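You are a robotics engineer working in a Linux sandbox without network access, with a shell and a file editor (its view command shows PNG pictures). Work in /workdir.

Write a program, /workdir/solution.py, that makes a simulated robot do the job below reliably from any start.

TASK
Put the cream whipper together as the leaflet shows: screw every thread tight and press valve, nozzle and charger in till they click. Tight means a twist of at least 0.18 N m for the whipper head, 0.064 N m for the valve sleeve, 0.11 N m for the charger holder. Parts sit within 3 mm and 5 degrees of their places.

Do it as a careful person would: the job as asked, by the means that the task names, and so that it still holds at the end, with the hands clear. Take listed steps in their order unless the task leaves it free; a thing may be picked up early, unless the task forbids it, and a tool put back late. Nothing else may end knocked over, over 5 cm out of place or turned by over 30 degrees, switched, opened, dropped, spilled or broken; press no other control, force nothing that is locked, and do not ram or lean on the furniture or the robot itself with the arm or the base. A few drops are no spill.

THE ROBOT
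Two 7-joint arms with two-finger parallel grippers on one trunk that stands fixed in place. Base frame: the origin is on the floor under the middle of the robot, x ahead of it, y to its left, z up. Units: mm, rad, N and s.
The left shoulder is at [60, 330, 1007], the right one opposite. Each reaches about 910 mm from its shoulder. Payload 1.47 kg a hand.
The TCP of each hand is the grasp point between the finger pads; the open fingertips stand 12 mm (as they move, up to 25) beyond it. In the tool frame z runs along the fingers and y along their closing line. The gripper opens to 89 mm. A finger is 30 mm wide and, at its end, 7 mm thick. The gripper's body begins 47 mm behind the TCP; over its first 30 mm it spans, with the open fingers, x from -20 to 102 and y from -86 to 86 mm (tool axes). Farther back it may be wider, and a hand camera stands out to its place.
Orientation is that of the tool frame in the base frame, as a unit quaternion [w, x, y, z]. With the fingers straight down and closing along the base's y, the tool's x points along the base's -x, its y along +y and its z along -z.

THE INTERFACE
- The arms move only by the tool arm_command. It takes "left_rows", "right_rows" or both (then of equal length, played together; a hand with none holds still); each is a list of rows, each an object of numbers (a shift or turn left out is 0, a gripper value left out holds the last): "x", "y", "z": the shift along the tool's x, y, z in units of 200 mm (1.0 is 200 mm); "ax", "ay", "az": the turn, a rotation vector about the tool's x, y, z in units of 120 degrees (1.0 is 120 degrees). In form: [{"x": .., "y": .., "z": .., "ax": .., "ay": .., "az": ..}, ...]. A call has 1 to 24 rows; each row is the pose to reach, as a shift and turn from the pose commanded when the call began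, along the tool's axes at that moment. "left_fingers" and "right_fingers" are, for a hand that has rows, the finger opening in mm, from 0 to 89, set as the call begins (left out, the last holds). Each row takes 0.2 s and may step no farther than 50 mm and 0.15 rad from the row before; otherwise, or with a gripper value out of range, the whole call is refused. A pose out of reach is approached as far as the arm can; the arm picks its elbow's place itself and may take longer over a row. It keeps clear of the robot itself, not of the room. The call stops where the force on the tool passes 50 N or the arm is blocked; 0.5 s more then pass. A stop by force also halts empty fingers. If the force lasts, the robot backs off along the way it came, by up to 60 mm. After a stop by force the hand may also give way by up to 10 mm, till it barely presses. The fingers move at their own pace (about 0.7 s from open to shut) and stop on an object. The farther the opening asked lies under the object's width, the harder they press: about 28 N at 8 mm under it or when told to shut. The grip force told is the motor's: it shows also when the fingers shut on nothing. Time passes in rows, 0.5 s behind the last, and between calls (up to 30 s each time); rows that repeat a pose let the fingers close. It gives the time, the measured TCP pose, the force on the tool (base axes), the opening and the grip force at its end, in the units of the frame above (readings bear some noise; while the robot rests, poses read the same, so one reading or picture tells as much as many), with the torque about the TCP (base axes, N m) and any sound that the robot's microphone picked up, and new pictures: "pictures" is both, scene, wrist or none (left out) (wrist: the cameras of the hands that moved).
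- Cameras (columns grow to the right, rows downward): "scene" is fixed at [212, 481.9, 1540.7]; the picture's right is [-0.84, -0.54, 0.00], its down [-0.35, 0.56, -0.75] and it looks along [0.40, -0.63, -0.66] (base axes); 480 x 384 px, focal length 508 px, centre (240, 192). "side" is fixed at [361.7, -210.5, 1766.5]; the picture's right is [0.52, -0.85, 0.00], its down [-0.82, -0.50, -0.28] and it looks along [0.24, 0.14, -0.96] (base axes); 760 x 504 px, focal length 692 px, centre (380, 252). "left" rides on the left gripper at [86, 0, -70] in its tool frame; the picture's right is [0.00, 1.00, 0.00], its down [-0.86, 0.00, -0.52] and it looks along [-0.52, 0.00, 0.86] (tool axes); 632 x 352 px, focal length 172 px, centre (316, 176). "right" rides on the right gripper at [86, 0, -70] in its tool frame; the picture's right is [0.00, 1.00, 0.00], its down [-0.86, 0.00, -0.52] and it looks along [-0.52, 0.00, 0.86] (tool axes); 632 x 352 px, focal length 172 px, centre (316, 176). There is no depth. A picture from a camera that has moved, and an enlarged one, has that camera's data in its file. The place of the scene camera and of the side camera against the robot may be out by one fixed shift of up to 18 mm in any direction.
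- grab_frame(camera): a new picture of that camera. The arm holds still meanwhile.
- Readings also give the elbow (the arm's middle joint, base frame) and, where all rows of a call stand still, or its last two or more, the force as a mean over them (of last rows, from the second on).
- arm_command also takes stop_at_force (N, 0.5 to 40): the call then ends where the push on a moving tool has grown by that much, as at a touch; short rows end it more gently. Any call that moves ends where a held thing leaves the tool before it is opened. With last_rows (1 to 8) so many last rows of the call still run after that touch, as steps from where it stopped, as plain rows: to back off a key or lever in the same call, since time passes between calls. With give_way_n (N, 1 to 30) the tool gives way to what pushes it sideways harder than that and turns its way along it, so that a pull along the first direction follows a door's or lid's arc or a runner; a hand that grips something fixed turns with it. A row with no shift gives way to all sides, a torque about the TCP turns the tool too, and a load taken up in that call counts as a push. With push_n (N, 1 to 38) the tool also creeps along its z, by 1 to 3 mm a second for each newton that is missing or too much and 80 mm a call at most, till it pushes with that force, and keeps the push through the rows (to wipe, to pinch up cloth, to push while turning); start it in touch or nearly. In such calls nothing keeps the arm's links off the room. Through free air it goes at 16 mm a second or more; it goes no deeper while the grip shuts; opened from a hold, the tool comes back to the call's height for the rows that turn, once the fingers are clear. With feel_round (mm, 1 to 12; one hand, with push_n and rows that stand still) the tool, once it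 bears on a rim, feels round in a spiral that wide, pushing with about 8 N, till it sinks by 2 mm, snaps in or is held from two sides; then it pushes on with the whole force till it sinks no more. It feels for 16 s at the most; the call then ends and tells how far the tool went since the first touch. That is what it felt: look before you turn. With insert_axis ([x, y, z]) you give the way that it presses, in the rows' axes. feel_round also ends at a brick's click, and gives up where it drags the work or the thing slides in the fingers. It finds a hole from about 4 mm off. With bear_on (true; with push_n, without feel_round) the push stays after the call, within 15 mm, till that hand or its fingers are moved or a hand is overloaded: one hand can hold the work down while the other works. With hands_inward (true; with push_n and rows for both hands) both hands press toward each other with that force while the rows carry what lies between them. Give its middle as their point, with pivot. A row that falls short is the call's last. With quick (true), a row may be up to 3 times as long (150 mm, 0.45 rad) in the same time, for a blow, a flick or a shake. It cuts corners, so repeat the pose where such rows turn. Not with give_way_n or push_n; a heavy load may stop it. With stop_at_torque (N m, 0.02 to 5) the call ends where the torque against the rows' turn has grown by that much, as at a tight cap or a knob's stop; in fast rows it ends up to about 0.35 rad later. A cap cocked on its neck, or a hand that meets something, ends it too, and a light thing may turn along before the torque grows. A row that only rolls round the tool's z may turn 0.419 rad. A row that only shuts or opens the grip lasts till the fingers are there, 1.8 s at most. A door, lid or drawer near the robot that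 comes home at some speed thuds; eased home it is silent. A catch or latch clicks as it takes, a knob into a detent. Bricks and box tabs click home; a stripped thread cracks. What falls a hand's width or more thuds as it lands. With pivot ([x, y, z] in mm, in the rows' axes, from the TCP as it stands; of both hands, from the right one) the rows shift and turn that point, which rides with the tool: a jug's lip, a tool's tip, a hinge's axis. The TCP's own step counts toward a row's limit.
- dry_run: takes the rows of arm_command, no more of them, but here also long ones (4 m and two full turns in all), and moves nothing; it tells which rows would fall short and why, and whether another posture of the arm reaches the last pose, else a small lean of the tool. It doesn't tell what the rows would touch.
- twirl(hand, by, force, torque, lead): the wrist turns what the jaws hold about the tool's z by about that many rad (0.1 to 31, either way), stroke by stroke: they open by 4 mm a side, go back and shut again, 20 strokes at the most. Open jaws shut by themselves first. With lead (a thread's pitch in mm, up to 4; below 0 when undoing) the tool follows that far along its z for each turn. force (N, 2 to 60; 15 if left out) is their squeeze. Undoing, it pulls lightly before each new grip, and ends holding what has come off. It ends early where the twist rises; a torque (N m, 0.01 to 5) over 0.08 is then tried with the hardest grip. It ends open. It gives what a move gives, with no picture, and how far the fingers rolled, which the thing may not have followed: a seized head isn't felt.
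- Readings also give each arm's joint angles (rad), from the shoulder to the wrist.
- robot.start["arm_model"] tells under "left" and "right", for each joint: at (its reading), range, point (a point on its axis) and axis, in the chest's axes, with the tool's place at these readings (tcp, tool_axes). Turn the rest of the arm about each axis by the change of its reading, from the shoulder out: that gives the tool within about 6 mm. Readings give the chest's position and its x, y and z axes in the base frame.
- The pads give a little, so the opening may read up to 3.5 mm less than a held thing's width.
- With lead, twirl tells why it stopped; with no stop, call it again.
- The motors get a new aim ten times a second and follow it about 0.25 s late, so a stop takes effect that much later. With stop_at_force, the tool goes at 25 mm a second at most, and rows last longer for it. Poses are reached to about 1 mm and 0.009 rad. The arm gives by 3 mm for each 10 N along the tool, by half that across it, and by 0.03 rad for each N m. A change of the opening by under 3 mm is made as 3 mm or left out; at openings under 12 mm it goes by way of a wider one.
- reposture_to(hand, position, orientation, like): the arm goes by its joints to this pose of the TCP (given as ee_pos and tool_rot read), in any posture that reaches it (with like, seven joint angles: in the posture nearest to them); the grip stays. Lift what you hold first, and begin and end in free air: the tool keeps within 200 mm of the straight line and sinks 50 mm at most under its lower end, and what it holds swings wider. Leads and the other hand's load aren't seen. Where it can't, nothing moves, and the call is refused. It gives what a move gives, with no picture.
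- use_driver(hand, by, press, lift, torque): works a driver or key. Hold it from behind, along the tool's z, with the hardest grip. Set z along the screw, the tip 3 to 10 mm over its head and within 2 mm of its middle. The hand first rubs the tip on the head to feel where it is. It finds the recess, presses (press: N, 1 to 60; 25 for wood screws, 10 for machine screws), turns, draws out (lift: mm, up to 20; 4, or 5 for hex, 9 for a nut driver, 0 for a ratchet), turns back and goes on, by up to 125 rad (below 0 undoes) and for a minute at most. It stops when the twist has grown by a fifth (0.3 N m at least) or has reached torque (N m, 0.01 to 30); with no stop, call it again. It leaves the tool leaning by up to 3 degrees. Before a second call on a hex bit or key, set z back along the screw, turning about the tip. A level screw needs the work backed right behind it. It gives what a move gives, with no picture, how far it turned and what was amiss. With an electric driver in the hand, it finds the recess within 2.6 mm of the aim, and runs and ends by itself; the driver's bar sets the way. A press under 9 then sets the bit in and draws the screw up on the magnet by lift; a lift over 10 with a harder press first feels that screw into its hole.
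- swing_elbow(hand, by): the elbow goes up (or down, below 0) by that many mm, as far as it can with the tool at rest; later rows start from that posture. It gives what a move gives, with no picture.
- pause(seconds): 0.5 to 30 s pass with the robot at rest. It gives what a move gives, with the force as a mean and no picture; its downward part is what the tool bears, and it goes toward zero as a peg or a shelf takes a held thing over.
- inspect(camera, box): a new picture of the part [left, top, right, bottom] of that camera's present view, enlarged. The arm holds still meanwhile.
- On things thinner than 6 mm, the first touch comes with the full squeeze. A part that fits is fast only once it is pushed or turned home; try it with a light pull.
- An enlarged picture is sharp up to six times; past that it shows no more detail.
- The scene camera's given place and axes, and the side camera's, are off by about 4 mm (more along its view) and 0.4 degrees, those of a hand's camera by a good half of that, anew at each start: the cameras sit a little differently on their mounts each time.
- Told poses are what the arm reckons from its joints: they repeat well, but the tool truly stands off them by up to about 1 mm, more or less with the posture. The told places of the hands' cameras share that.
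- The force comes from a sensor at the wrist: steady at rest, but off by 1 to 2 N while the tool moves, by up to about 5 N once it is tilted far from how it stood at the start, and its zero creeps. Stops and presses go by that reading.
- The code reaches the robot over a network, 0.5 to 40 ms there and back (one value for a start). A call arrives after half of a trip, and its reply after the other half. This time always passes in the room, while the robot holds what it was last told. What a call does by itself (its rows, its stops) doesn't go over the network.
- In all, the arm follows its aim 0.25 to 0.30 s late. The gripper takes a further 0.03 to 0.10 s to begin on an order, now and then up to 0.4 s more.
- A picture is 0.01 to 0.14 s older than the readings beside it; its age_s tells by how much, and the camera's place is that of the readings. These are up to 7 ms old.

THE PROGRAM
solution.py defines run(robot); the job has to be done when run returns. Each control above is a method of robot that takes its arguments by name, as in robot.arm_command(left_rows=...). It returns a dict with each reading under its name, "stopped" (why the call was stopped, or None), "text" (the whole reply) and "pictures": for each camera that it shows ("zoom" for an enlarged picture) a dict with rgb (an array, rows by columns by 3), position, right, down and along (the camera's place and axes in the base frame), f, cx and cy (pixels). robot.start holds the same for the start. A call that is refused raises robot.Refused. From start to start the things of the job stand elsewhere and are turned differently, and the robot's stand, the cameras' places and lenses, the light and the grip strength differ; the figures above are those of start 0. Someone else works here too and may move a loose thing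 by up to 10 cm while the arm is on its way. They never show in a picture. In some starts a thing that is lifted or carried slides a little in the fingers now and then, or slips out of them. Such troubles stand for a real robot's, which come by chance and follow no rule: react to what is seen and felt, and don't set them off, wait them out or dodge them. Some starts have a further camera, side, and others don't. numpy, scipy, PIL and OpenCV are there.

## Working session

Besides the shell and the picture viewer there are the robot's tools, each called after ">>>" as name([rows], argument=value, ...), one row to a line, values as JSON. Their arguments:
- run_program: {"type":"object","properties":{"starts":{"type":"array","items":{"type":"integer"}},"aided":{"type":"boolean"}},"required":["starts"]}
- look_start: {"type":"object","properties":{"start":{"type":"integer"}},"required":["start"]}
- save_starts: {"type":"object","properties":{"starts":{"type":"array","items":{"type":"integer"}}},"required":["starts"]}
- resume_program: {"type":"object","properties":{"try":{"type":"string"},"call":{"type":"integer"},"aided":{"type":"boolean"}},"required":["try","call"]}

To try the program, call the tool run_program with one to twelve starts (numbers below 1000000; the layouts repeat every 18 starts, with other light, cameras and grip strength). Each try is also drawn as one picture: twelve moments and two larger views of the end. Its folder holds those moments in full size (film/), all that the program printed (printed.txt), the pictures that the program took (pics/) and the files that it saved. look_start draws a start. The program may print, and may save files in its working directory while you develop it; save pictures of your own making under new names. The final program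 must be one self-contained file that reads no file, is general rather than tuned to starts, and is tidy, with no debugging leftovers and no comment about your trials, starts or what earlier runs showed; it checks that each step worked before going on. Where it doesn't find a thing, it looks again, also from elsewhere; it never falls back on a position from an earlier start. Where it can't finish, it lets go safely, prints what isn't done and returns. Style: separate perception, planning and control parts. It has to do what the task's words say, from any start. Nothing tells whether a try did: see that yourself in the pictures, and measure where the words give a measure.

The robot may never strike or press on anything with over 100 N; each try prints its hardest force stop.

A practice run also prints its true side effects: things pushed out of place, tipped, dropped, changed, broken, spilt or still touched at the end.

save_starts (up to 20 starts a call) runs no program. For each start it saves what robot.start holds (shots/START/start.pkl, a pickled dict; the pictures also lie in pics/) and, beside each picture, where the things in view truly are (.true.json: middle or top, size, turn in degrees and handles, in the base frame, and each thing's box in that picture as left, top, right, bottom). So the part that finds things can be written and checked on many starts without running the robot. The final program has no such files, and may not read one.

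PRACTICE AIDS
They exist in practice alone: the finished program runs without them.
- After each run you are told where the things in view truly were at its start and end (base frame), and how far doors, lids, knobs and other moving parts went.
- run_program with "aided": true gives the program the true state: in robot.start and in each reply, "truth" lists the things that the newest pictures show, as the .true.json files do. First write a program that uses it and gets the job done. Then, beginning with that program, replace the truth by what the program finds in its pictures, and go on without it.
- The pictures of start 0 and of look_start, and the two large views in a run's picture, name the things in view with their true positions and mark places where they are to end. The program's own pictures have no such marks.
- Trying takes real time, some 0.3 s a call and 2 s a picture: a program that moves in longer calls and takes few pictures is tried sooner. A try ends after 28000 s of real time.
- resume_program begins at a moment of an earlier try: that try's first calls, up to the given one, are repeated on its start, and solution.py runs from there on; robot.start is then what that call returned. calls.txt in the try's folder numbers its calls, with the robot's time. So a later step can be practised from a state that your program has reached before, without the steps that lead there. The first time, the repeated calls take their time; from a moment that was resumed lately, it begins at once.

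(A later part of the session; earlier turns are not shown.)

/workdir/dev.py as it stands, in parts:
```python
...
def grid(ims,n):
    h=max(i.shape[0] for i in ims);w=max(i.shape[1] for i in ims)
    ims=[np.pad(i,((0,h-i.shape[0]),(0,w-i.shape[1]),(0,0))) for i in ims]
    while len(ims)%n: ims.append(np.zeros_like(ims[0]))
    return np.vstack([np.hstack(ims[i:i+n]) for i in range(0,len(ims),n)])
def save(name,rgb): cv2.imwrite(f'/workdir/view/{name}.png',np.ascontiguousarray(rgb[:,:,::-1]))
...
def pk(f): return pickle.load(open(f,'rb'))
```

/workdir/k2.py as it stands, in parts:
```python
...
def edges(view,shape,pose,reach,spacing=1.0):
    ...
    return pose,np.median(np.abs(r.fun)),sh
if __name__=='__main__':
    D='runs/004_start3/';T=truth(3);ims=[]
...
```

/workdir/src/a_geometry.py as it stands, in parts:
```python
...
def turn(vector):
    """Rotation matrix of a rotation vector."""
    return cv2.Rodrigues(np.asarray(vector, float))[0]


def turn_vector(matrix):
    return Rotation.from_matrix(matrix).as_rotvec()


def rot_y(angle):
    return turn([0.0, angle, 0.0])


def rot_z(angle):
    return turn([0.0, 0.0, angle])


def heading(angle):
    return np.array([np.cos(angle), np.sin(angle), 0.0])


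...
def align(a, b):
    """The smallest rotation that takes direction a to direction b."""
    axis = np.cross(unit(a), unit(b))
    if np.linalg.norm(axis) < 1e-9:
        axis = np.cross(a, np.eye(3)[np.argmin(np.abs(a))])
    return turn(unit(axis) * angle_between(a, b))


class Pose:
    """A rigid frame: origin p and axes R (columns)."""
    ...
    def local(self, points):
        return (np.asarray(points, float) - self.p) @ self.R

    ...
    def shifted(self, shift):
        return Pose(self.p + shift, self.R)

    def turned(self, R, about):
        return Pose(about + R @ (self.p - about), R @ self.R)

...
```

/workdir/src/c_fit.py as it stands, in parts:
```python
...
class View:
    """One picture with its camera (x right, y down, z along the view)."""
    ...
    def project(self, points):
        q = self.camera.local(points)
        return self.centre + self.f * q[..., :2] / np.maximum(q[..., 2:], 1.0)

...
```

>>> run_program(starts=[9,10,11,12,13,14,15,16,17], aided=true)

```text
start 9: the program ran to its end; ended at 63 s after 63 calls; force stops 0; side effects: none; picture: runs/007_start9/film.png
truly, at the start (base frame, mm): whipper bottle middle [665.0, -282.0, 847.0], turned -79.0 degrees; red seal middle [561.0, 106.0, 785.0], turned 144.0 degrees; whipper head middle [562.0, -231.0, 800.0], turned 82.0 degrees; blue valve middle [707.0, 126.0, 787.0], turned 140.0 degrees; valve sleeve middle [585.0, -4.0, 801.0], turned -42.0 degrees; star nozzle middle [641.0, 133.0, 788.0], turned 148.0 degrees; cream charger middle [734.0, -263.0, 789.0], turned 151.0 degrees; charger holder middle [577.0, -70.0, 803.0], turned 92.0 degrees
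truly, at the end (base frame, mm): whipper bottle middle [665.0, -282.0, 847.0], turned -79.0 degrees; red seal middle [561.0, 106.0, 785.0], turned 144.0 degrees; whipper head middle [562.0, -231.0, 800.0], turned 82.0 degrees; blue valve middle [707.0, 126.0, 787.0], turned 140.0 degrees; valve sleeve middle [585.0, -4.0, 801.0], turned -42.0 degrees; star nozzle middle [641.0, 133.0, 788.0], turned 148.0 degrees; cream charger middle [734.0, -263.0, 789.0], turned 151.0 degrees; charger holder middle [577.0, -70.0, 803.0], turned 92.0 degrees; whipper parts board middle [625.0, -54.0, 794.0], turned -94.0 degrees; kitchen scale tare button middle [804.0, 15.0, 799.0], slid to -0.0 (shut 0.0, open 2.0)
truly, parts that move: kitchen scale tare button slides from 0 (shut) to 2 (open) mm: -0 at the start, -0 to -0 on the way, -0 at the end
no ik right [434.261  -4.306 921.722]
no ik right [470.97   24.361 964.312]
no ik left [407.622 174.595 921.722]

start 10: the program ran to its end; ended at 64 s after 63 calls; force stops 0; side effects: none; picture: runs/007_start10/film.png
truly, at the start (base frame, mm): whipper bottle middle [637.0, -69.0, 847.0], turned -90.0 degrees; red seal middle [640.0, -179.0, 785.0], turned -103.0 degrees; whipper head middle [622.0, 53.0, 800.0], turned 63.0 degrees; blue valve middle [514.0, 3.0, 787.0], turned 81.0 degrees; valve sleeve middle [459.0, 268.0, 791.0], turned -157.0 degrees; star nozzle middle [515.0, 76.0, 788.0], turned -116.0 degrees; cream charger middle [619.0, 322.0, 789.0], turned 84.0 degrees; charger holder middle [705.0, -53.0, 793.0], turned -167.0 degrees; whipper parts board middle [598.0, 192.0, 794.0], turned -96.0 degrees
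truly, at the end (base frame, mm): whipper bottle middle [637.0, -69.0, 847.0], turned -90.0 degrees; red seal middle [640.0, -179.0, 785.0], turned -103.0 degrees; whipper head middle [622.0, 53.0, 800.0], turned 63.0 degrees; blue valve middle [514.0, 3.0, 787.0], turned 81.0 degrees; valve sleeve middle [459.0, 268.0, 791.0], turned -157.0 degrees; star nozzle middle [515.0, 76.0, 788.0], turned -116.0 degrees; cream charger middle [619.0, 322.0, 789.0], turned 84.0 degrees; charger holder middle [705.0, -53.0, 793.0], turned -167.0 degrees; whipper parts board middle [598.0, 192.0, 794.0], turned -96.0 degrees; kitchen scale tare button middle [754.0, 215.0, 799.0], slid to -0.0 (shut 0.0, open 2.0)
truly, parts that move: kitchen scale tare button slides from 0 (shut) to 2 (open) mm: -0 at the start, -0 to -0 on the way, -0 at the end
no ik right [378.538 -96.399 923.722]
no ik right [417.501 -70.88  966.312]
no ik left [368.291 157.893 924.722]

start 11: the program ran to its end; ended at 68 s after 65 calls; force stops 0; side effects: none; picture: runs/007_start11/film.png
truly, at the start (base frame, mm): whipper bottle middle [616.0, -86.0, 847.0], turned -90.0 degrees; red seal middle [484.0, 4.0, 785.0], turned -174.0 degrees; whipper head middle [663.0, 24.0, 800.0], turned 75.0 degrees; blue valve middle [587.0, 139.0, 797.0], turned 175.0 degrees; valve sleeve middle [604.0, 320.0, 791.0], turned -144.0 degrees; star nozzle middle [661.0, 335.0, 788.0], turned 136.0 degrees; cream charger middle [545.0, 201.0, 799.0], turned -93.0 degrees; charger holder middle [633.0, 92.0, 803.0], turned 33.0 degrees; whipper parts board middle [615.0, 174.0, 794.0], turned -89.0 degrees; kitchen scale tare button middle [754.0, 215.0, 799.0], slid to -0.0 (shut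 0.0, open 2.0)
truly, at the end (base frame, mm): whipper bottle middle [616.0, -86.0, 847.0], turned -90.0 degrees; red seal middle [484.0, 4.0, 785.0], turned -174.0 degrees; whipper head middle [663.0, 24.0, 800.0], turned 75.0 degrees; blue valve middle [587.0, 139.0, 797.0], turned 175.0 degrees; valve sleeve middle [604.0, 320.0, 791.0], turned -144.0 degrees; star nozzle middle [661.0, 335.0, 788.0], turned 136.0 degrees; cream charger middle [545.0, 201.0, 799.0], turned -93.0 degrees; charger holder middle [633.0, 92.0, 803.0], turned 33.0 degrees; whipper parts board middle [615.0, 174.0, 794.0], turned -89.0 degrees; kitchen scale tare button middle [754.0, 215.0, 799.0], slid to -0.0 (shut 0.0, open 2.0)
truly, parts that move: kitchen scale tare button slides from 0 (shut) to 2 (open) mm: -0 at the start, -0 to -0 on the way, -0 at the end
no ik right [351.999 -99.951 921.722]
no ik left [350.816 106.432 921.722]

start 12: the program ran to its end; ended at 59 s after 59 calls; force stops 0; side effects: none; picture: runs/007_start12/film.png
truly, at the start (base frame, mm): whipper bottle middle [686.0, -60.0, 847.0], turned -110.0 degrees; red seal middle [570.0, 338.0, 785.0], turned 171.0 degrees; whipper head middle [552.0, 10.0, 800.0], turned 53.0 degrees; blue valve middle [650.0, 47.0, 787.0], turned 90.0 degrees; valve sleeve middle [518.0, 96.0, 791.0], turned 92.0 degrees; star nozzle middle [520.0, 231.0, 788.0], turned -133.0 degrees; cream charger middle [731.0, 291.0, 796.0], turned -35.0 degrees; charger holder middle [519.0, 191.0, 793.0], turned 43.0 degrees; whipper parts board middle [639.0, 188.0, 794.0], turned -88.0 degrees
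truly, at the end (base frame, mm): whipper bottle middle [686.0, -60.0, 847.0], turned -110.0 degrees; red seal middle [570.0, 338.0, 785.0], turned 171.0 degrees; whipper head middle [552.0, 10.0, 800.0], turned 53.0 degrees; blue valve middle [650.0, 47.0, 787.0], turned 90.0 degrees; valve sleeve middle [518.0, 96.0, 791.0], turned 92.0 degrees; star nozzle middle [520.0, 231.0, 788.0], turned -133.0 degrees; cream charger middle [731.0, 291.0, 796.0], turned -35.0 degrees; charger holder middle [519.0, 191.0, 793.0], turned 43.0 degrees; whipper parts board middle [639.0, 188.0, 794.0], turned -88.0 degrees; kitchen scale tare button middle [804.0, 215.0, 799.0], slid to -0.0 (shut 0.0, open 2.0)
truly, parts that move: kitchen scale tare button slides from 0 (shut) to 2 (open) mm: -0 at the start, -0 to -0 on the way, -0 at the end
no ik right [640.858  63.819 965.686]
no ik right [661.424  31.639 965.686]
no ik right [508.425 -43.481 923.722]
no ik right [548.949 -20.52  966.312]
no ik left [355.736 266.318 924.722]

start 13: the program ran to its end; ended at 65 s after 63 calls; force stops 0; side effects: none; picture: runs/007_start13/film.png
truly, at the start (base frame, mm): whipper bottle middle [691.0, -221.0, 847.0], turned -87.0 degrees; red seal middle [601.0, -124.0, 785.0], turned -90.0 degrees; whipper head middle [644.0, 199.0, 800.0], turned 82.0 degrees; blue valve middle [529.0, 111.0, 787.0], turned 166.0 degrees; valve sleeve middle [539.0, -105.0, 791.0], turned 170.0 degrees; star nozzle middle [707.0, 151.0, 788.0], turned 148.0 degrees; cream charger middle [760.0, -56.0, 789.0], turned -89.0 degrees; charger holder middle [601.0, -270.0, 793.0], turned 60.0 degrees; whipper parts board middle [645.0, 25.0, 794.0], turned -90.0 degrees
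truly, at the end (base frame, mm): whipper bottle middle [691.0, -221.0, 847.0], turned -87.0 degrees; red seal middle [601.0, -124.0, 785.0], turned -90.0 degrees; whipper head middle [644.0, 199.0, 800.0], turned 82.0 degrees; blue valve middle [529.0, 111.0, 787.0], turned 166.0 degrees; valve sleeve middle [539.0, -105.0, 791.0], turned 170.0 degrees; star nozzle middle [707.0, 151.0, 788.0], turned 148.0 degrees; cream charger middle [760.0, -56.0, 789.0], turned -89.0 degrees; charger holder middle [601.0, -270.0, 793.0], turned 60.0 degrees; whipper parts board middle [645.0, 25.0, 794.0], turned -90.0 degrees; kitchen scale tare button middle [804.0, 65.0, 799.0], slid to -0.0 (shut 0.0, open 2.0)
truly, parts that move: kitchen scale tare button slides from 0 (shut) to 2 (open) mm: -0 at the start, -0 to -0 on the way, -0 at the end
no ik right [ 443.965 -183.751  921.722]
no ik right [ 488.316 -169.525  964.312]
no ik left [376.77  182.107 923.722]

start 14: the program ran to its end; ended at 62 s after 61 calls; force stops 0; side effects: none; picture: runs/007_start14/film.png
truly, at the start (base frame, mm): whipper bottle middle [661.0, -144.0, 847.0], turned -82.0 degrees; red seal middle [741.0, -31.0, 785.0], turned -120.0 degrees; whipper head middle [647.0, 96.0, 810.0], turned -36.0 degrees; blue valve middle [519.0, -7.0, 787.0], turned 119.0 degrees; valve sleeve middle [610.0, -76.0, 791.0], turned 98.0 degrees; star nozzle middle [726.0, 137.0, 799.0], turned 128.0 degrees; cream charger middle [607.0, 298.0, 789.0], turned 111.0 degrees; charger holder middle [524.0, 36.0, 793.0], turned 47.0 degrees
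truly, at the end (base frame, mm): whipper bottle middle [661.0, -144.0, 847.0], turned -82.0 degrees; red seal middle [741.0, -31.0, 785.0], turned -120.0 degrees; whipper head middle [647.0, 96.0, 810.0], turned -36.0 degrees; blue valve middle [519.0, -7.0, 787.0], turned 119.0 degrees; valve sleeve middle [610.0, -76.0, 791.0], turned 98.0 degrees; star nozzle middle [726.0, 137.0, 799.0], turned 128.0 degrees; cream charger middle [607.0, 298.0, 789.0], turned 111.0 degrees; charger holder middle [524.0, 36.0, 793.0], turned 47.0 degrees; whipper parts board middle [645.0, 125.0, 794.0], turned -90.0 degrees
truly, parts that move: kitchen scale tare button slides from 0 (shut) to 2 (open) mm: -0 at the start, -0 to -0 on the way, -0 at the end
no ik right [ 381.603 -103.707  923.722]
no ik right [421.062 -78.961 966.312]
no ik left [383.557  92.424 923.722]
no ik left [419.585  62.906 966.312]

start 15: the program ran to its end; ended at 68 s after 65 calls; force stops 0; side effects: none; picture: runs/007_start15/film.png
truly, at the start (base frame, mm): whipper bottle middle [658.0, -165.0, 847.0], turned -74.0 degrees; red seal middle [557.0, -202.0, 785.0], turned 78.0 degrees; whipper head middle [514.0, -58.0, 800.0], turned 81.0 degrees; blue valve middle [676.0, -86.0, 787.0], turned 116.0 degrees; valve sleeve middle [721.0, -65.0, 791.0], turned 73.0 degrees; star nozzle middle [480.0, 21.0, 788.0], turned -178.0 degrees; cream charger middle [477.0, 102.0, 789.0], turned 48.0 degrees; charger holder middle [467.0, 197.0, 793.0], turned -86.0 degrees; whipper parts board middle [595.0, 75.0, 794.0], turned -90.0 degrees
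truly, at the end (base frame, mm): whipper bottle middle [658.0, -165.0, 847.0], turned -74.0 degrees; red seal middle [557.0, -202.0, 785.0], turned 78.0 degrees; whipper head middle [514.0, -58.0, 800.0], turned 81.0 degrees; blue valve middle [676.0, -86.0, 787.0], turned 116.0 degrees; valve sleeve middle [721.0, -65.0, 791.0], turned 73.0 degrees; star nozzle middle [480.0, 21.0, 788.0], turned -178.0 degrees; cream charger middle [477.0, 102.0, 789.0], turned 48.0 degrees; charger holder middle [467.0, 197.0, 793.0], turned -86.0 degrees; whipper parts board middle [595.0, 75.0, 794.0], turned -90.0 degrees; kitchen scale tare button middle [754.0, 115.0, 799.0], slid to -0.0 (shut 0.0, open 2.0)
truly, parts that move: kitchen scale tare button slides from 0 (shut) to 2 (open) mm: -0 at the start, -0 to -0 on the way, -0 at the end
no ik right [ 394.285 -243.881  921.722]
no ik left [344.695 120.613 924.722]

start 16: the program ran to its end; ended at 66 s after 63 calls; force stops 0; side effects: none; picture: runs/007_start16/film.png
truly, at the start (base frame, mm): whipper bottle middle [710.0, -231.0, 847.0], turned -81.0 degrees; red seal middle [552.0, 184.0, 785.0], turned -18.0 degrees; whipper head middle [597.0, -152.0, 800.0], turned -4.0 degrees; blue valve middle [582.0, 10.0, 797.0], turned 81.0 degrees; valve sleeve middle [652.0, -39.0, 801.0], turned -2.0 degrees; star nozzle middle [509.0, 20.0, 788.0], turned -177.0 degrees; cream charger middle [614.0, 168.0, 789.0], turned 79.0 degrees; charger holder middle [513.0, -26.0, 793.0], turned 155.0 degrees; whipper parts board middle [662.0, 12.0, 794.0], turned -90.0 degrees
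truly, at the end (base frame, mm): whipper bottle middle [710.0, -231.0, 847.0], turned -81.0 degrees; red seal middle [552.0, 184.0, 785.0], turned -18.0 degrees; whipper head middle [597.0, -152.0, 800.0], turned -4.0 degrees; blue valve middle [582.0, 10.0, 797.0], turned 81.0 degrees; valve sleeve middle [652.0, -39.0, 801.0], turned -2.0 degrees; star nozzle middle [509.0, 20.0, 788.0], turned -177.0 degrees; cream charger middle [614.0, 168.0, 789.0], turned 79.0 degrees; charger holder middle [513.0, -26.0, 793.0], turned 155.0 degrees; whipper parts board middle [662.0, 12.0, 794.0], turned -90.0 degrees; kitchen scale tare button middle [804.0, 65.0, 799.0], slid to -0.0 (shut 0.0, open 2.0)
truly, parts that move: kitchen scale tare button slides from 0 (shut) to 2 (open) mm: -0 at the start, -0 to -0 on the way, -0 at the end
no ik right [376.506 -83.322 924.722]
no ik right [414.705 -56.672 967.312]
no ik left [390.919 231.78  921.722]

start 17: the program ran to its end; ended at 67 s after 65 calls; force stops 0; side effects: none; picture: runs/007_start17/film.png
truly, at the start (base frame, mm): whipper bottle middle [646.0, -125.0, 847.0], turned -110.0 degrees; red seal middle [504.0, -60.0, 785.0], turned 132.0 degrees; whipper head middle [657.0, 260.0, 800.0], turned 28.0 degrees; blue valve middle [497.0, 254.0, 787.0], turned 69.0 degrees; valve sleeve middle [717.0, 5.0, 791.0], turned -164.0 degrees; star nozzle middle [571.0, -46.0, 788.0], turned 53.0 degrees; cream charger middle [558.0, -120.0, 789.0], turned -145.0 degrees; charger holder middle [502.0, 71.0, 799.0], turned 147.0 degrees; whipper parts board middle [608.0, 107.0, 794.0], turned -86.0 degrees
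truly, at the end (base frame, mm): whipper bottle middle [646.0, -125.0, 847.0], turned -110.0 degrees; red seal middle [504.0, -60.0, 785.0], turned 132.0 degrees; whipper head middle [657.0, 260.0, 800.0], turned 28.0 degrees; blue valve middle [497.0, 254.0, 787.0], turned 69.0 degrees; valve sleeve middle [717.0, 5.0, 791.0], turned -164.0 degrees; star nozzle middle [571.0, -46.0, 788.0], turned 53.0 degrees; cream charger middle [558.0, -120.0, 789.0], turned -145.0 degrees; charger holder middle [502.0, 71.0, 799.0], turned 147.0 degrees; whipper parts board middle [608.0, 107.0, 794.0], turned -86.0 degrees; kitchen scale tare button middle [754.0, 165.0, 799.0], slid to -0.0 (shut 0.0, open 2.0)
truly, parts that move: kitchen scale tare button slides from 0 (shut) to 2 (open) mm: -0 at the start, -0 to -0 on the way, -0 at the end
no ik right [ 360.438 -147.292  921.722]
no ik left [331.466 282.788 923.722]
```

```bash
cd /workdir; cat >> dev.py <<'EOF'
def data(s): return pk(f'/workdir/runs/00{6 if s<9 else 7}_start{s}/data.pkl')
EOF
cat > k3.py <<'EOF'
from k2 import *
# multi-view calibration on the target part
def calib(pics,shape,X):
    best=None
    # colour centroid start
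    uv=[]
    for p in pics:
        L=np.log(cv2.GaussianBlur(p['rgb'].astype(np.float32),(0,0),2)+8); c=L-L.mean(2,keepdims=True); c-=np.median(c.reshape(-1,3),0)
        m=(c[...,0]-c[...,1]>0.45) if shape is SEAL else (c[...,2]-c[...,0]>1.0)
        ys,xs=np.nonzero(m); uv.append([(xs.min()+xs.max())/2,(ys.min()+ys.max())/2])
    V=[View(p) for p in pics]
    def setm(x):
        for v in V: v.camera=v.told*Pose(x[:3],turn(x[3:6]/200))
    def r0(x):
        setm(x); return np.r_[np.concatenate([v.project(X+x[6:9])-u for v,u in zip(V,uv)])/3,x[:3]/2.5,x[3:6]/1,x[6:9]/5]
    x=least_squares(r0,np.zeros(9)).x; m=x[:6]; c0=X+x[6:9]
    for a in ([UP] if shape is SEAL else [heading(t) for t in np.arange(0,6.28,0.785)]):
        R=align(UP,a); pose=Pose(c0-R@shape.middle-(3*UP if shape is SEAL else 0),R); mm=m.copy()
        for reach in (14,10,6,4,3,3):
            setm(mm);E=[edges(v,shape,pose,reach) for v in V]; c=pose(shape.middle)
            def res(x):
                setm(x[6:12]);M=Pose([0,0,0]).turned(turn(x[3:6]/50),c).shifted(x[:3]);out=[]
                for k,(v,(P,n,q,g)) in enumerate(zip(V,E)):
                    out.append(np.sum(n*(v.project(M(P))+x[12+2*k:14+2*k]-q),1)*np.minimum(g/0.1,1))
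                return np.concatenate(out+[x[:6]*0.05,x[6:9]/2.5,x[9:12]/1.,x[12:]/1.])
            r=least_squares(res,np.r_[np.zeros(6),mm,np.zeros(2*len(V))],loss='soft_l1',f_scale=max(1,reach/6),max_nfev=8);x=r.x;mm=x[6:12]
            pose=Pose([0,0,0]).turned(turn(x[3:6]/50),c).shifted(x[:3])*pose
        e=np.mean(np.minimum(np.abs(r.fun),2))
        if best is None or e<best[0]: best=(e,mm,pose,x[12:])
    return best
if __name__=='__main__':
  out={}
  for s in range(18):
    D=data(s)
    for h in('right','left'):
        if D[h+'_target']!='seal': continue
        X=np.array(D['truth']['seal']['centre'])
        e,m,pose,sh=calib(D[h+'_cal'],SEAL,X); out[s,h]=m
        print(s,h,round(e,2),m,'dX',pose(SEAL.middle)-X,'view shifts px',np.abs(sh).mean().round(2),np.abs(sh).max().round(1))
  pickle.dump(out,open('cal.pkl','wb'))
EOF
python3 k3.py; python3 -c "
from dev import *
save('a',grid([p['rgb'] for s,h in((0,'right'),(5,'left')) for p in data(s)[h+'_fingers']],3)[::1,::1])"
```

```text
0 right 0.34 [ 0.74 -1.64  1.1  -0.7  -0.36 -0.09] dX [-1.07 -0.28 -0.98] view shifts px 0.35 1.2
0 left 0.36 [ 1.71  2.43 -3.92 -0.56  0.27 -0.85] dX [ 1.15  0.36 -0.19] view shifts px 0.39 1.0
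1 right 0.43 [ 3.16 -0.97 -8.05 -1.2  -0.78  0.16] dX [-0.58 -0.44  1.55] view shifts px 0.82 3.1
2 right 0.34 [ 1.35 -1.09 -5.   -0.62 -1.1   1.06] dX [-0.39  0.1  -0.6 ] view shifts px 0.51 1.4
4 right 0.39 [-2.6   1.28 -4.88 -0.82  0.47 -0.05] dX [-0.15  0.81 -1.21] view shifts px 0.3 1.0
5 right 0.27 [-0.82  1.12  0.1  -0.91 -0.63  0.83] dX [ 0.47 -0.76 -0.61] view shifts px 0.41 1.0
6 right 0.34 [-1.78 -0.13 -2.01  0.06  0.1  -0.62] dX [-0.08 -0.22  2.22] view shifts px 0.71 2.2
8 right 0.28 [-0.1  -0.56 -0.5  -1.9  -0.28  0.06] dX [-0.18  0.13  0.57] view shifts px 0.59 1.2
9 right 0.27 [ 0.9  -1.99 -5.42 -0.37 -0.32 -0.2 ] dX [-0.06 -0.57 -0.69] view shifts px 0.3 0.6
9 left 0.22 [ 3.07  1.01 -4.44  0.12 -0.99  0.48] dX [-0.8  -1.78 -0.18] view shifts px 0.42 1.5
11 right 0.24 [ 0.79  2.86 -1.5  -0.62 -0.66  0.88] dX [ 0.12 -0.87  0.1 ] view shifts px 0.51 1.5
11 left 0.26 [-0.56 -0.46  2.85 -0.55 -0.69  0.6 ] dX [ 0.79 -1.12  0.52] view shifts px 0.5 1.8
13 right 0.39 [ 0.04  0.37 -6.86 -0.52 -1.11 -0.51] dX [-1.18 -1.36  2.19] view shifts px 1.33 2.2
15 right 0.46 [-0.35  4.27 -2.65  1.13 -2.42 -0.  ] dX [-0.41  0.14  1.21] view shifts px 0.84 2.7
16 left 0.48 [-0.12  2.54  4.75  0.69 -1.08 -1.25] dX [0.83 1.72 0.21] view shifts px 0.54 1.2
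17 right 0.29 [ 4.15  0.85 -6.63 -0.53 -4.08  2.33] dX [ 0.2  -0.15  0.97] view shifts px 0.43 1.9
```

View /workdir/view/a.png

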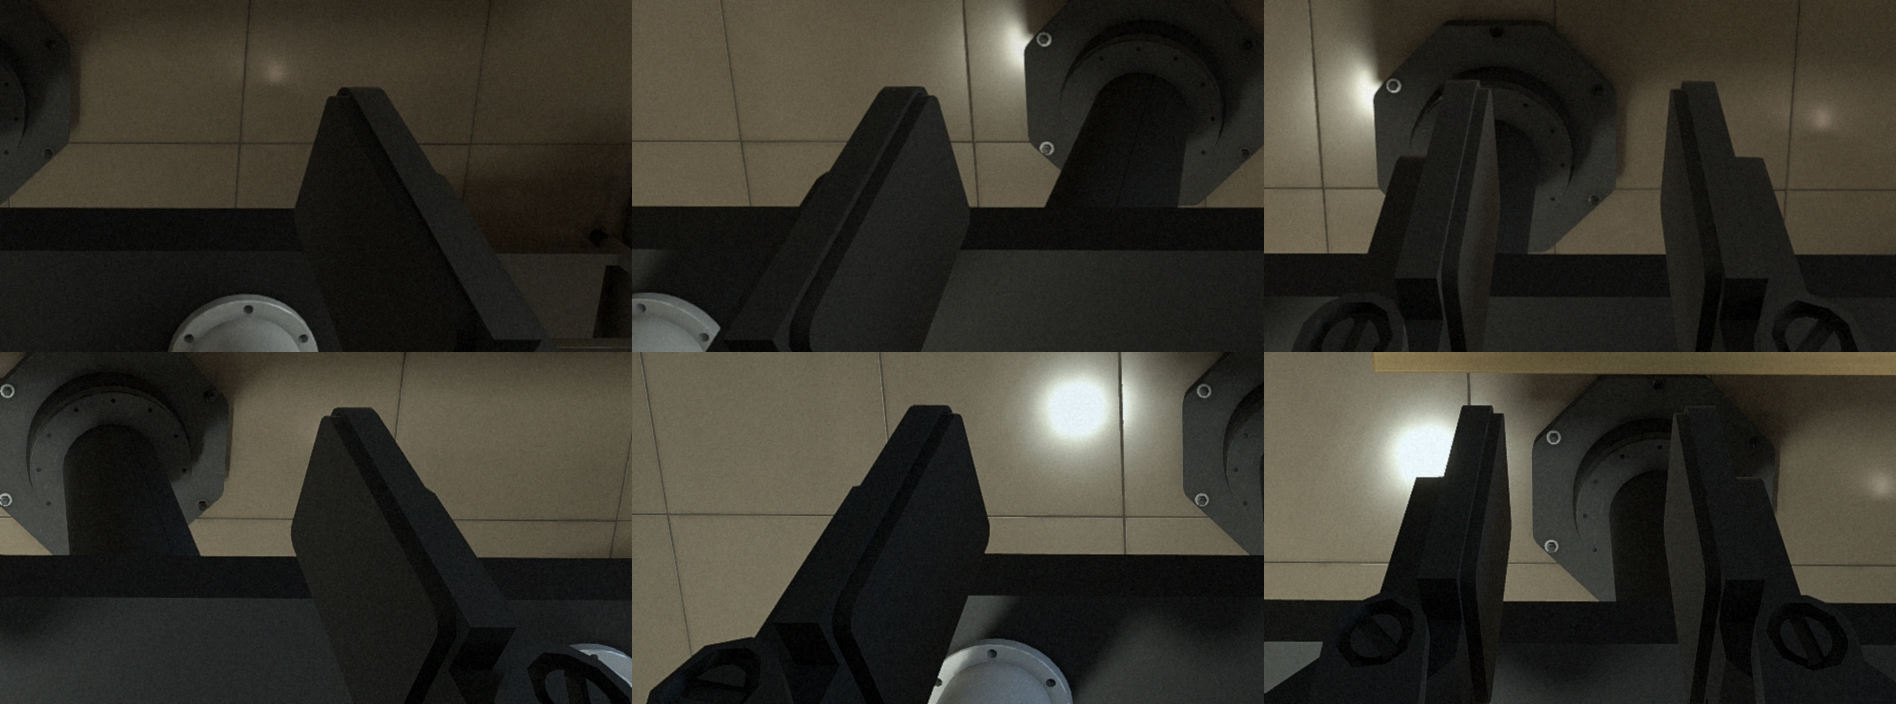

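```bash
cd /workdir; python3 -c "
from k2 import *
for s in (0,5,9):
  D=data(s)
  for h in('right','left'):
    o=[];w=[]
    for p in D[h+'_cal']+D[h+'_fingers']+D[h+'_tiles'][::4]:
        t,R=p['tcp'];o.append(R.T@(p['position']-t));v=View(p);w.append(turn_vector(R.T@v.told.R@np.array([[0,-.857,-.5153],[1,0,0],[0,-.5153,.857]]).T)*1e3)
    print(s,h,np.array(o).T,np.mean(w,0),np.std(w,0),sep='\n')
"
```

```text
0
right
[[ 85.35  85.81  85.7   85.33  85.42  85.73  85.44  85.24  85.24  85.24
   85.14  85.24  85.18]
 [ -0.11   0.09  -0.02   0.04   0.32   0.02   0.2    0.05   0.05   0.15
    0.15   0.15   0.05]
 [-69.8  -69.4  -69.5  -69.56 -69.6  -69.55 -69.28 -69.32 -69.32 -69.32
  -69.35 -69.32 -69.44]]
[-0.27 -1.96  1.15]
[0.82 0.69 0.75]
0
left
[[ 85.72  87.07  84.83  84.87  86.07  86.1   86.41  86.41  86.41  86.41
   86.41  86.41]
 [ -1.05   0.05  -0.49   0.77   1.34  -0.92  -0.59  -0.59  -0.59  -0.59
   -0.59  -0.59]
 [-69.82 -69.7  -69.5  -69.81 -69.24 -69.5  -69.32 -69.32 -69.32 -69.32
  -69.32 -69.32]]
[ 0.04 -2.19  0.85]
[0.62 0.86 0.44]
5
right
[[ 85.31  85.71  85.87  85.35  85.82  85.27  85.5   85.89  85.89  85.89
   85.67  85.71  85.67]
 [ -0.23   0.08  -0.13  -0.2   -0.11   0.27   0.48   0.46   0.46   0.46
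    0.04  -0.06  -0.26]
 [-69.14 -69.22 -69.48 -69.42 -69.32 -69.55 -69.52 -69.43 -69.43 -69.43
  -69.41 -69.5  -69.41]]
[ 0.74 -1.6   1.41]
[1.23 0.84 0.82]
5
left
[[ 86.49  85.32  86.04  84.64  84.05  86.88  86.14  86.35  86.35  86.35
   86.35  86.35  86.35]
 [  0.72   1.66  -1.56  -1.19   0.51   0.79  -0.84   1.3    1.3    1.4
    1.4    1.4    1.4 ]
 [-68.78 -69.9  -69.47 -69.44 -69.87 -69.02 -68.86 -68.9  -68.9  -68.9
  -68.9  -68.9  -68.9 ]]
[ 0.58 -2.    1.27]
[1.16 1.02 0.61]
9
right
[[ 84.52  85.38  85.66  85.65  85.82  85.35  85.4   85.4   85.4   85.3
   85.21  85.4 ]
 [ -0.63  -0.39   0.18  -0.16  -0.1    0.11  -0.12  -0.12  -0.12  -0.37
   -0.87  -0.57]
 [-69.14 -69.25 -69.42 -69.34 -69.29 -69.44 -69.55 -69.55 -69.55 -69.59
  -69.62 -69.55]]
[-0.09 -1.77  0.58]
[0.55 0.5  1.05]
9
left
[[ 85.33  84.32  87.06  86.21  84.75  85.71  86.53  85.34  85.24  85.24
   85.34  85.24  85.24]
 [  1.38   0.49  -0.18  -1.07  -1.07   1.28   0.59   1.1    1.1    1.1
    1.1    1.1    1.1 ]
 [-69.66 -69.6  -69.66 -69.66 -69.92 -69.83 -70.05 -69.68 -69.71 -69.71
  -69.68 -69.71 -69.71]]
[-0.52 -2.06  1.06]
[0.74 0.7  0.69]
```

```bash
cd /workdir
cat > src/c_fit.py <<'EOF'
from b_shapes import *
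# ---8<---
CAMERA_MOUNT = Pose([85.5, 0.0, -69.45], rot_y(-np.radians(31.12)) @ rot_z(np.pi / 2))
FRAME_SIZE = np.array([632.0, 352.0])


def finger_tip(opening):
    """How far the fingertips stand beyond the TCP; their links swing them forward as they shut."""
    return 25.0 - 52.3 + np.sqrt(52.3 ** 2 - (opening / 2 - 10.0) ** 2)


class View:
    """A picture from a hand camera, with the tool's pose and the opening at that moment."""

    def __init__(self, picture, tcp, opening, mount):
        axes = np.stack([picture[key] for key in ('right', 'down', 'along')], 1)
        self.tool = Pose(tcp, Rotation.from_matrix(axes).as_matrix() @ CAMERA_MOUNT.R.T)
        self.opening = opening
        self.camera = self.tool * mount
        self.f = float(picture['f'])
        self.centre = np.array([picture['cx'], picture['cy']], float) - 0.5
        self.rgb = np.asarray(picture['rgb'])
        self.log = np.log(cv2.GaussianBlur(self.rgb.astype(np.float32), (0, 0), 0.9) + 6.0)
        self.maps = {}

    def project(self, points):
        q = self.camera.local(points)
        return self.centre + self.f * q[..., :2] / np.maximum(q[..., 2:], 1.0)

    def on_level(self, pixels, height):
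        q = (np.asarray(pixels, float) - self.centre) / self.f
        rays = np.concatenate([q, np.ones_like(q[..., :1])], -1) @ self.camera.R.T
        return self.camera.p + rays * (height - self.camera.p[2]) / rays[..., 2:]

    def scale(self, point):
        """Pixels per millimetre at a point."""
        return self.f / max(self.camera.local(point)[2], 1.0)

    def contains(self, pixels, border=3):
        height, width = self.rgb.shape[:2]
        u, v = pixels[..., 0], pixels[..., 1]
        return (u > border) & (u < width - 1 - border) & (v > border) & (v < height - 1 - border)

    def behind_hand(self, points, margin=0.8):
        """Which points the camera's own fingers and gripper hide."""
        eye, q = self.tool.local(self.camera.p), self.tool.local(points)
        q, half, tip = q - eye, self.opening / 2, finger_tip(self.opening)
        hidden = np.zeros(q.shape[:-1], bool)
        boxes = [((-15, half, tip - 42), (15, half + 6.5, tip)), ((-8, half, tip - 45), (8, half + 12.5, tip - 9)),
                 ((-16, half - 4, tip - 80), (16, half + 44, tip - 40)), ((-40, -1, -160), (21, 55, -46))]
        for low, high in boxes:
            for side in ([1, 1, 1], [1, -1, 1]):
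                with np.errstate(divide='ignore', invalid='ignore'):
                    a = ((np.array(low) - margin) * side - eye) / q
                    b = ((np.array(high) + margin) * side - eye) / q
                enter, leave = np.minimum(a, b).max(-1), np.maximum(a, b).min(-1)
                hidden |= (enter < leave) & (enter > 0) & (enter < 1)
        return hidden


def sample(image, pixels):
    grid = np.asarray(pixels, np.float32).reshape(len(pixels), -1, 2)
    values = cv2.remap(image, grid, None, cv2.INTER_LINEAR, borderMode=cv2.BORDER_REPLICATE)
    return values.reshape(np.shape(pixels)[:-1] + image.shape[2:])


def stitch(whole, tiles):
    """Join enlarged tiles into one picture, evening out their exposures against the whole frame."""
    corners = np.array([[-tile['cx'], -tile['cy']] for tile in tiles])
    origin = corners.min(0)
    height, width = tiles[0]['rgb'].shape[:2]
    places = np.round(corners - origin).astype(int)
    rgb = np.zeros((places[:, 1].max() + height, places[:, 0].max() + width, 3), np.float32)
    filled = np.zeros(rgb.shape[:2], bool)
    for tile, (u, v) in zip(tiles, places):
        k = whole['f'] / tile['f']
        left, top = whole['cx'] - k * tile['cx'], whole['cy'] - k * tile['cy']
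        same = cv2.getRectSubPix(whole['rgb'], (int(k * width), int(k * height)),
                                 (left + k * width / 2 - 0.5, top + k * height / 2 - 0.5))
        gain = same.mean((0, 1)) / np.maximum(tile['rgb'].mean((0, 1)), 1.0)
        rgb[v:v + height, u:u + width] = tile['rgb'] * gain
        filled[v:v + height, u:u + width] = True
    rgb[~filled] = cv2.dilate(rgb, np.ones((5, 5)))[~filled]
    return dict(tiles[0], rgb=np.clip(rgb, 0, 255).astype(np.uint8), cx=-origin[0], cy=-origin[1])
EOF
cat >> dev.py <<'EOF'
def mk(p,mount=None):
    from c_fit import View,CAMERA_MOUNT
    return View(p,p['tcp'][0],p.get('w',88.8),mount or CAMERA_MOUNT)
def mosaic(D,h,mount=None):
    from c_fit import stitch
    return mk(stitch(D[h+'_full'],D[h+'_tiles']),mount)
def top(v,z=790,xr=(380,900),yr=(-450,480),res=1.0):
    xs=np.arange(xr[1],xr[0],-res);ys=np.arange(yr[1],yr[0],-res)
    X=np.stack(np.broadcast_arrays(xs[:,None],ys[None],z),-1)
    return cv2.remap(v.rgb,v.project(X).astype(np.float32),None,cv2.INTER_LINEAR)
import sys; sys.path.insert(0,'/workdir/src'); np.set_printoptions(precision=2,suppress=True)
EOF
python3 -c "
from dev import *
from c_fit import *
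D=data(0)
print([(t['cx'],t['cy'],t['f']) for t in D['right_tiles']]); print(CAMERA_MOUNT.R)
save('a',grid([top(mosaic(data(s),h),res=1.5) for s,h in [(0,'right'),(0,'left'),(2,'left'),(5,'right'),(7,'right'),(8,'left'),(10,'right'),(11,'left'),(12,'left'),(13,'right'),(16,'right'),(17,'left')]],3))"
```

```text
[(947.8, 774.1, 757.4), (316.0, 774.4, 757.7), (-315.8, 774.1, 757.4), (947.8, 422.3, 757.4), (316.0, 422.4, 757.7), (-315.8, 422.3, 757.4), (947.8, 70.4, 757.4), (316.0, 70.4, 757.7), (-315.8, 70.4, 757.4)]
[[ 0.   -0.86 -0.52]
 [ 1.    0.    0.  ]
 [ 0.   -0.52  0.86]]
```

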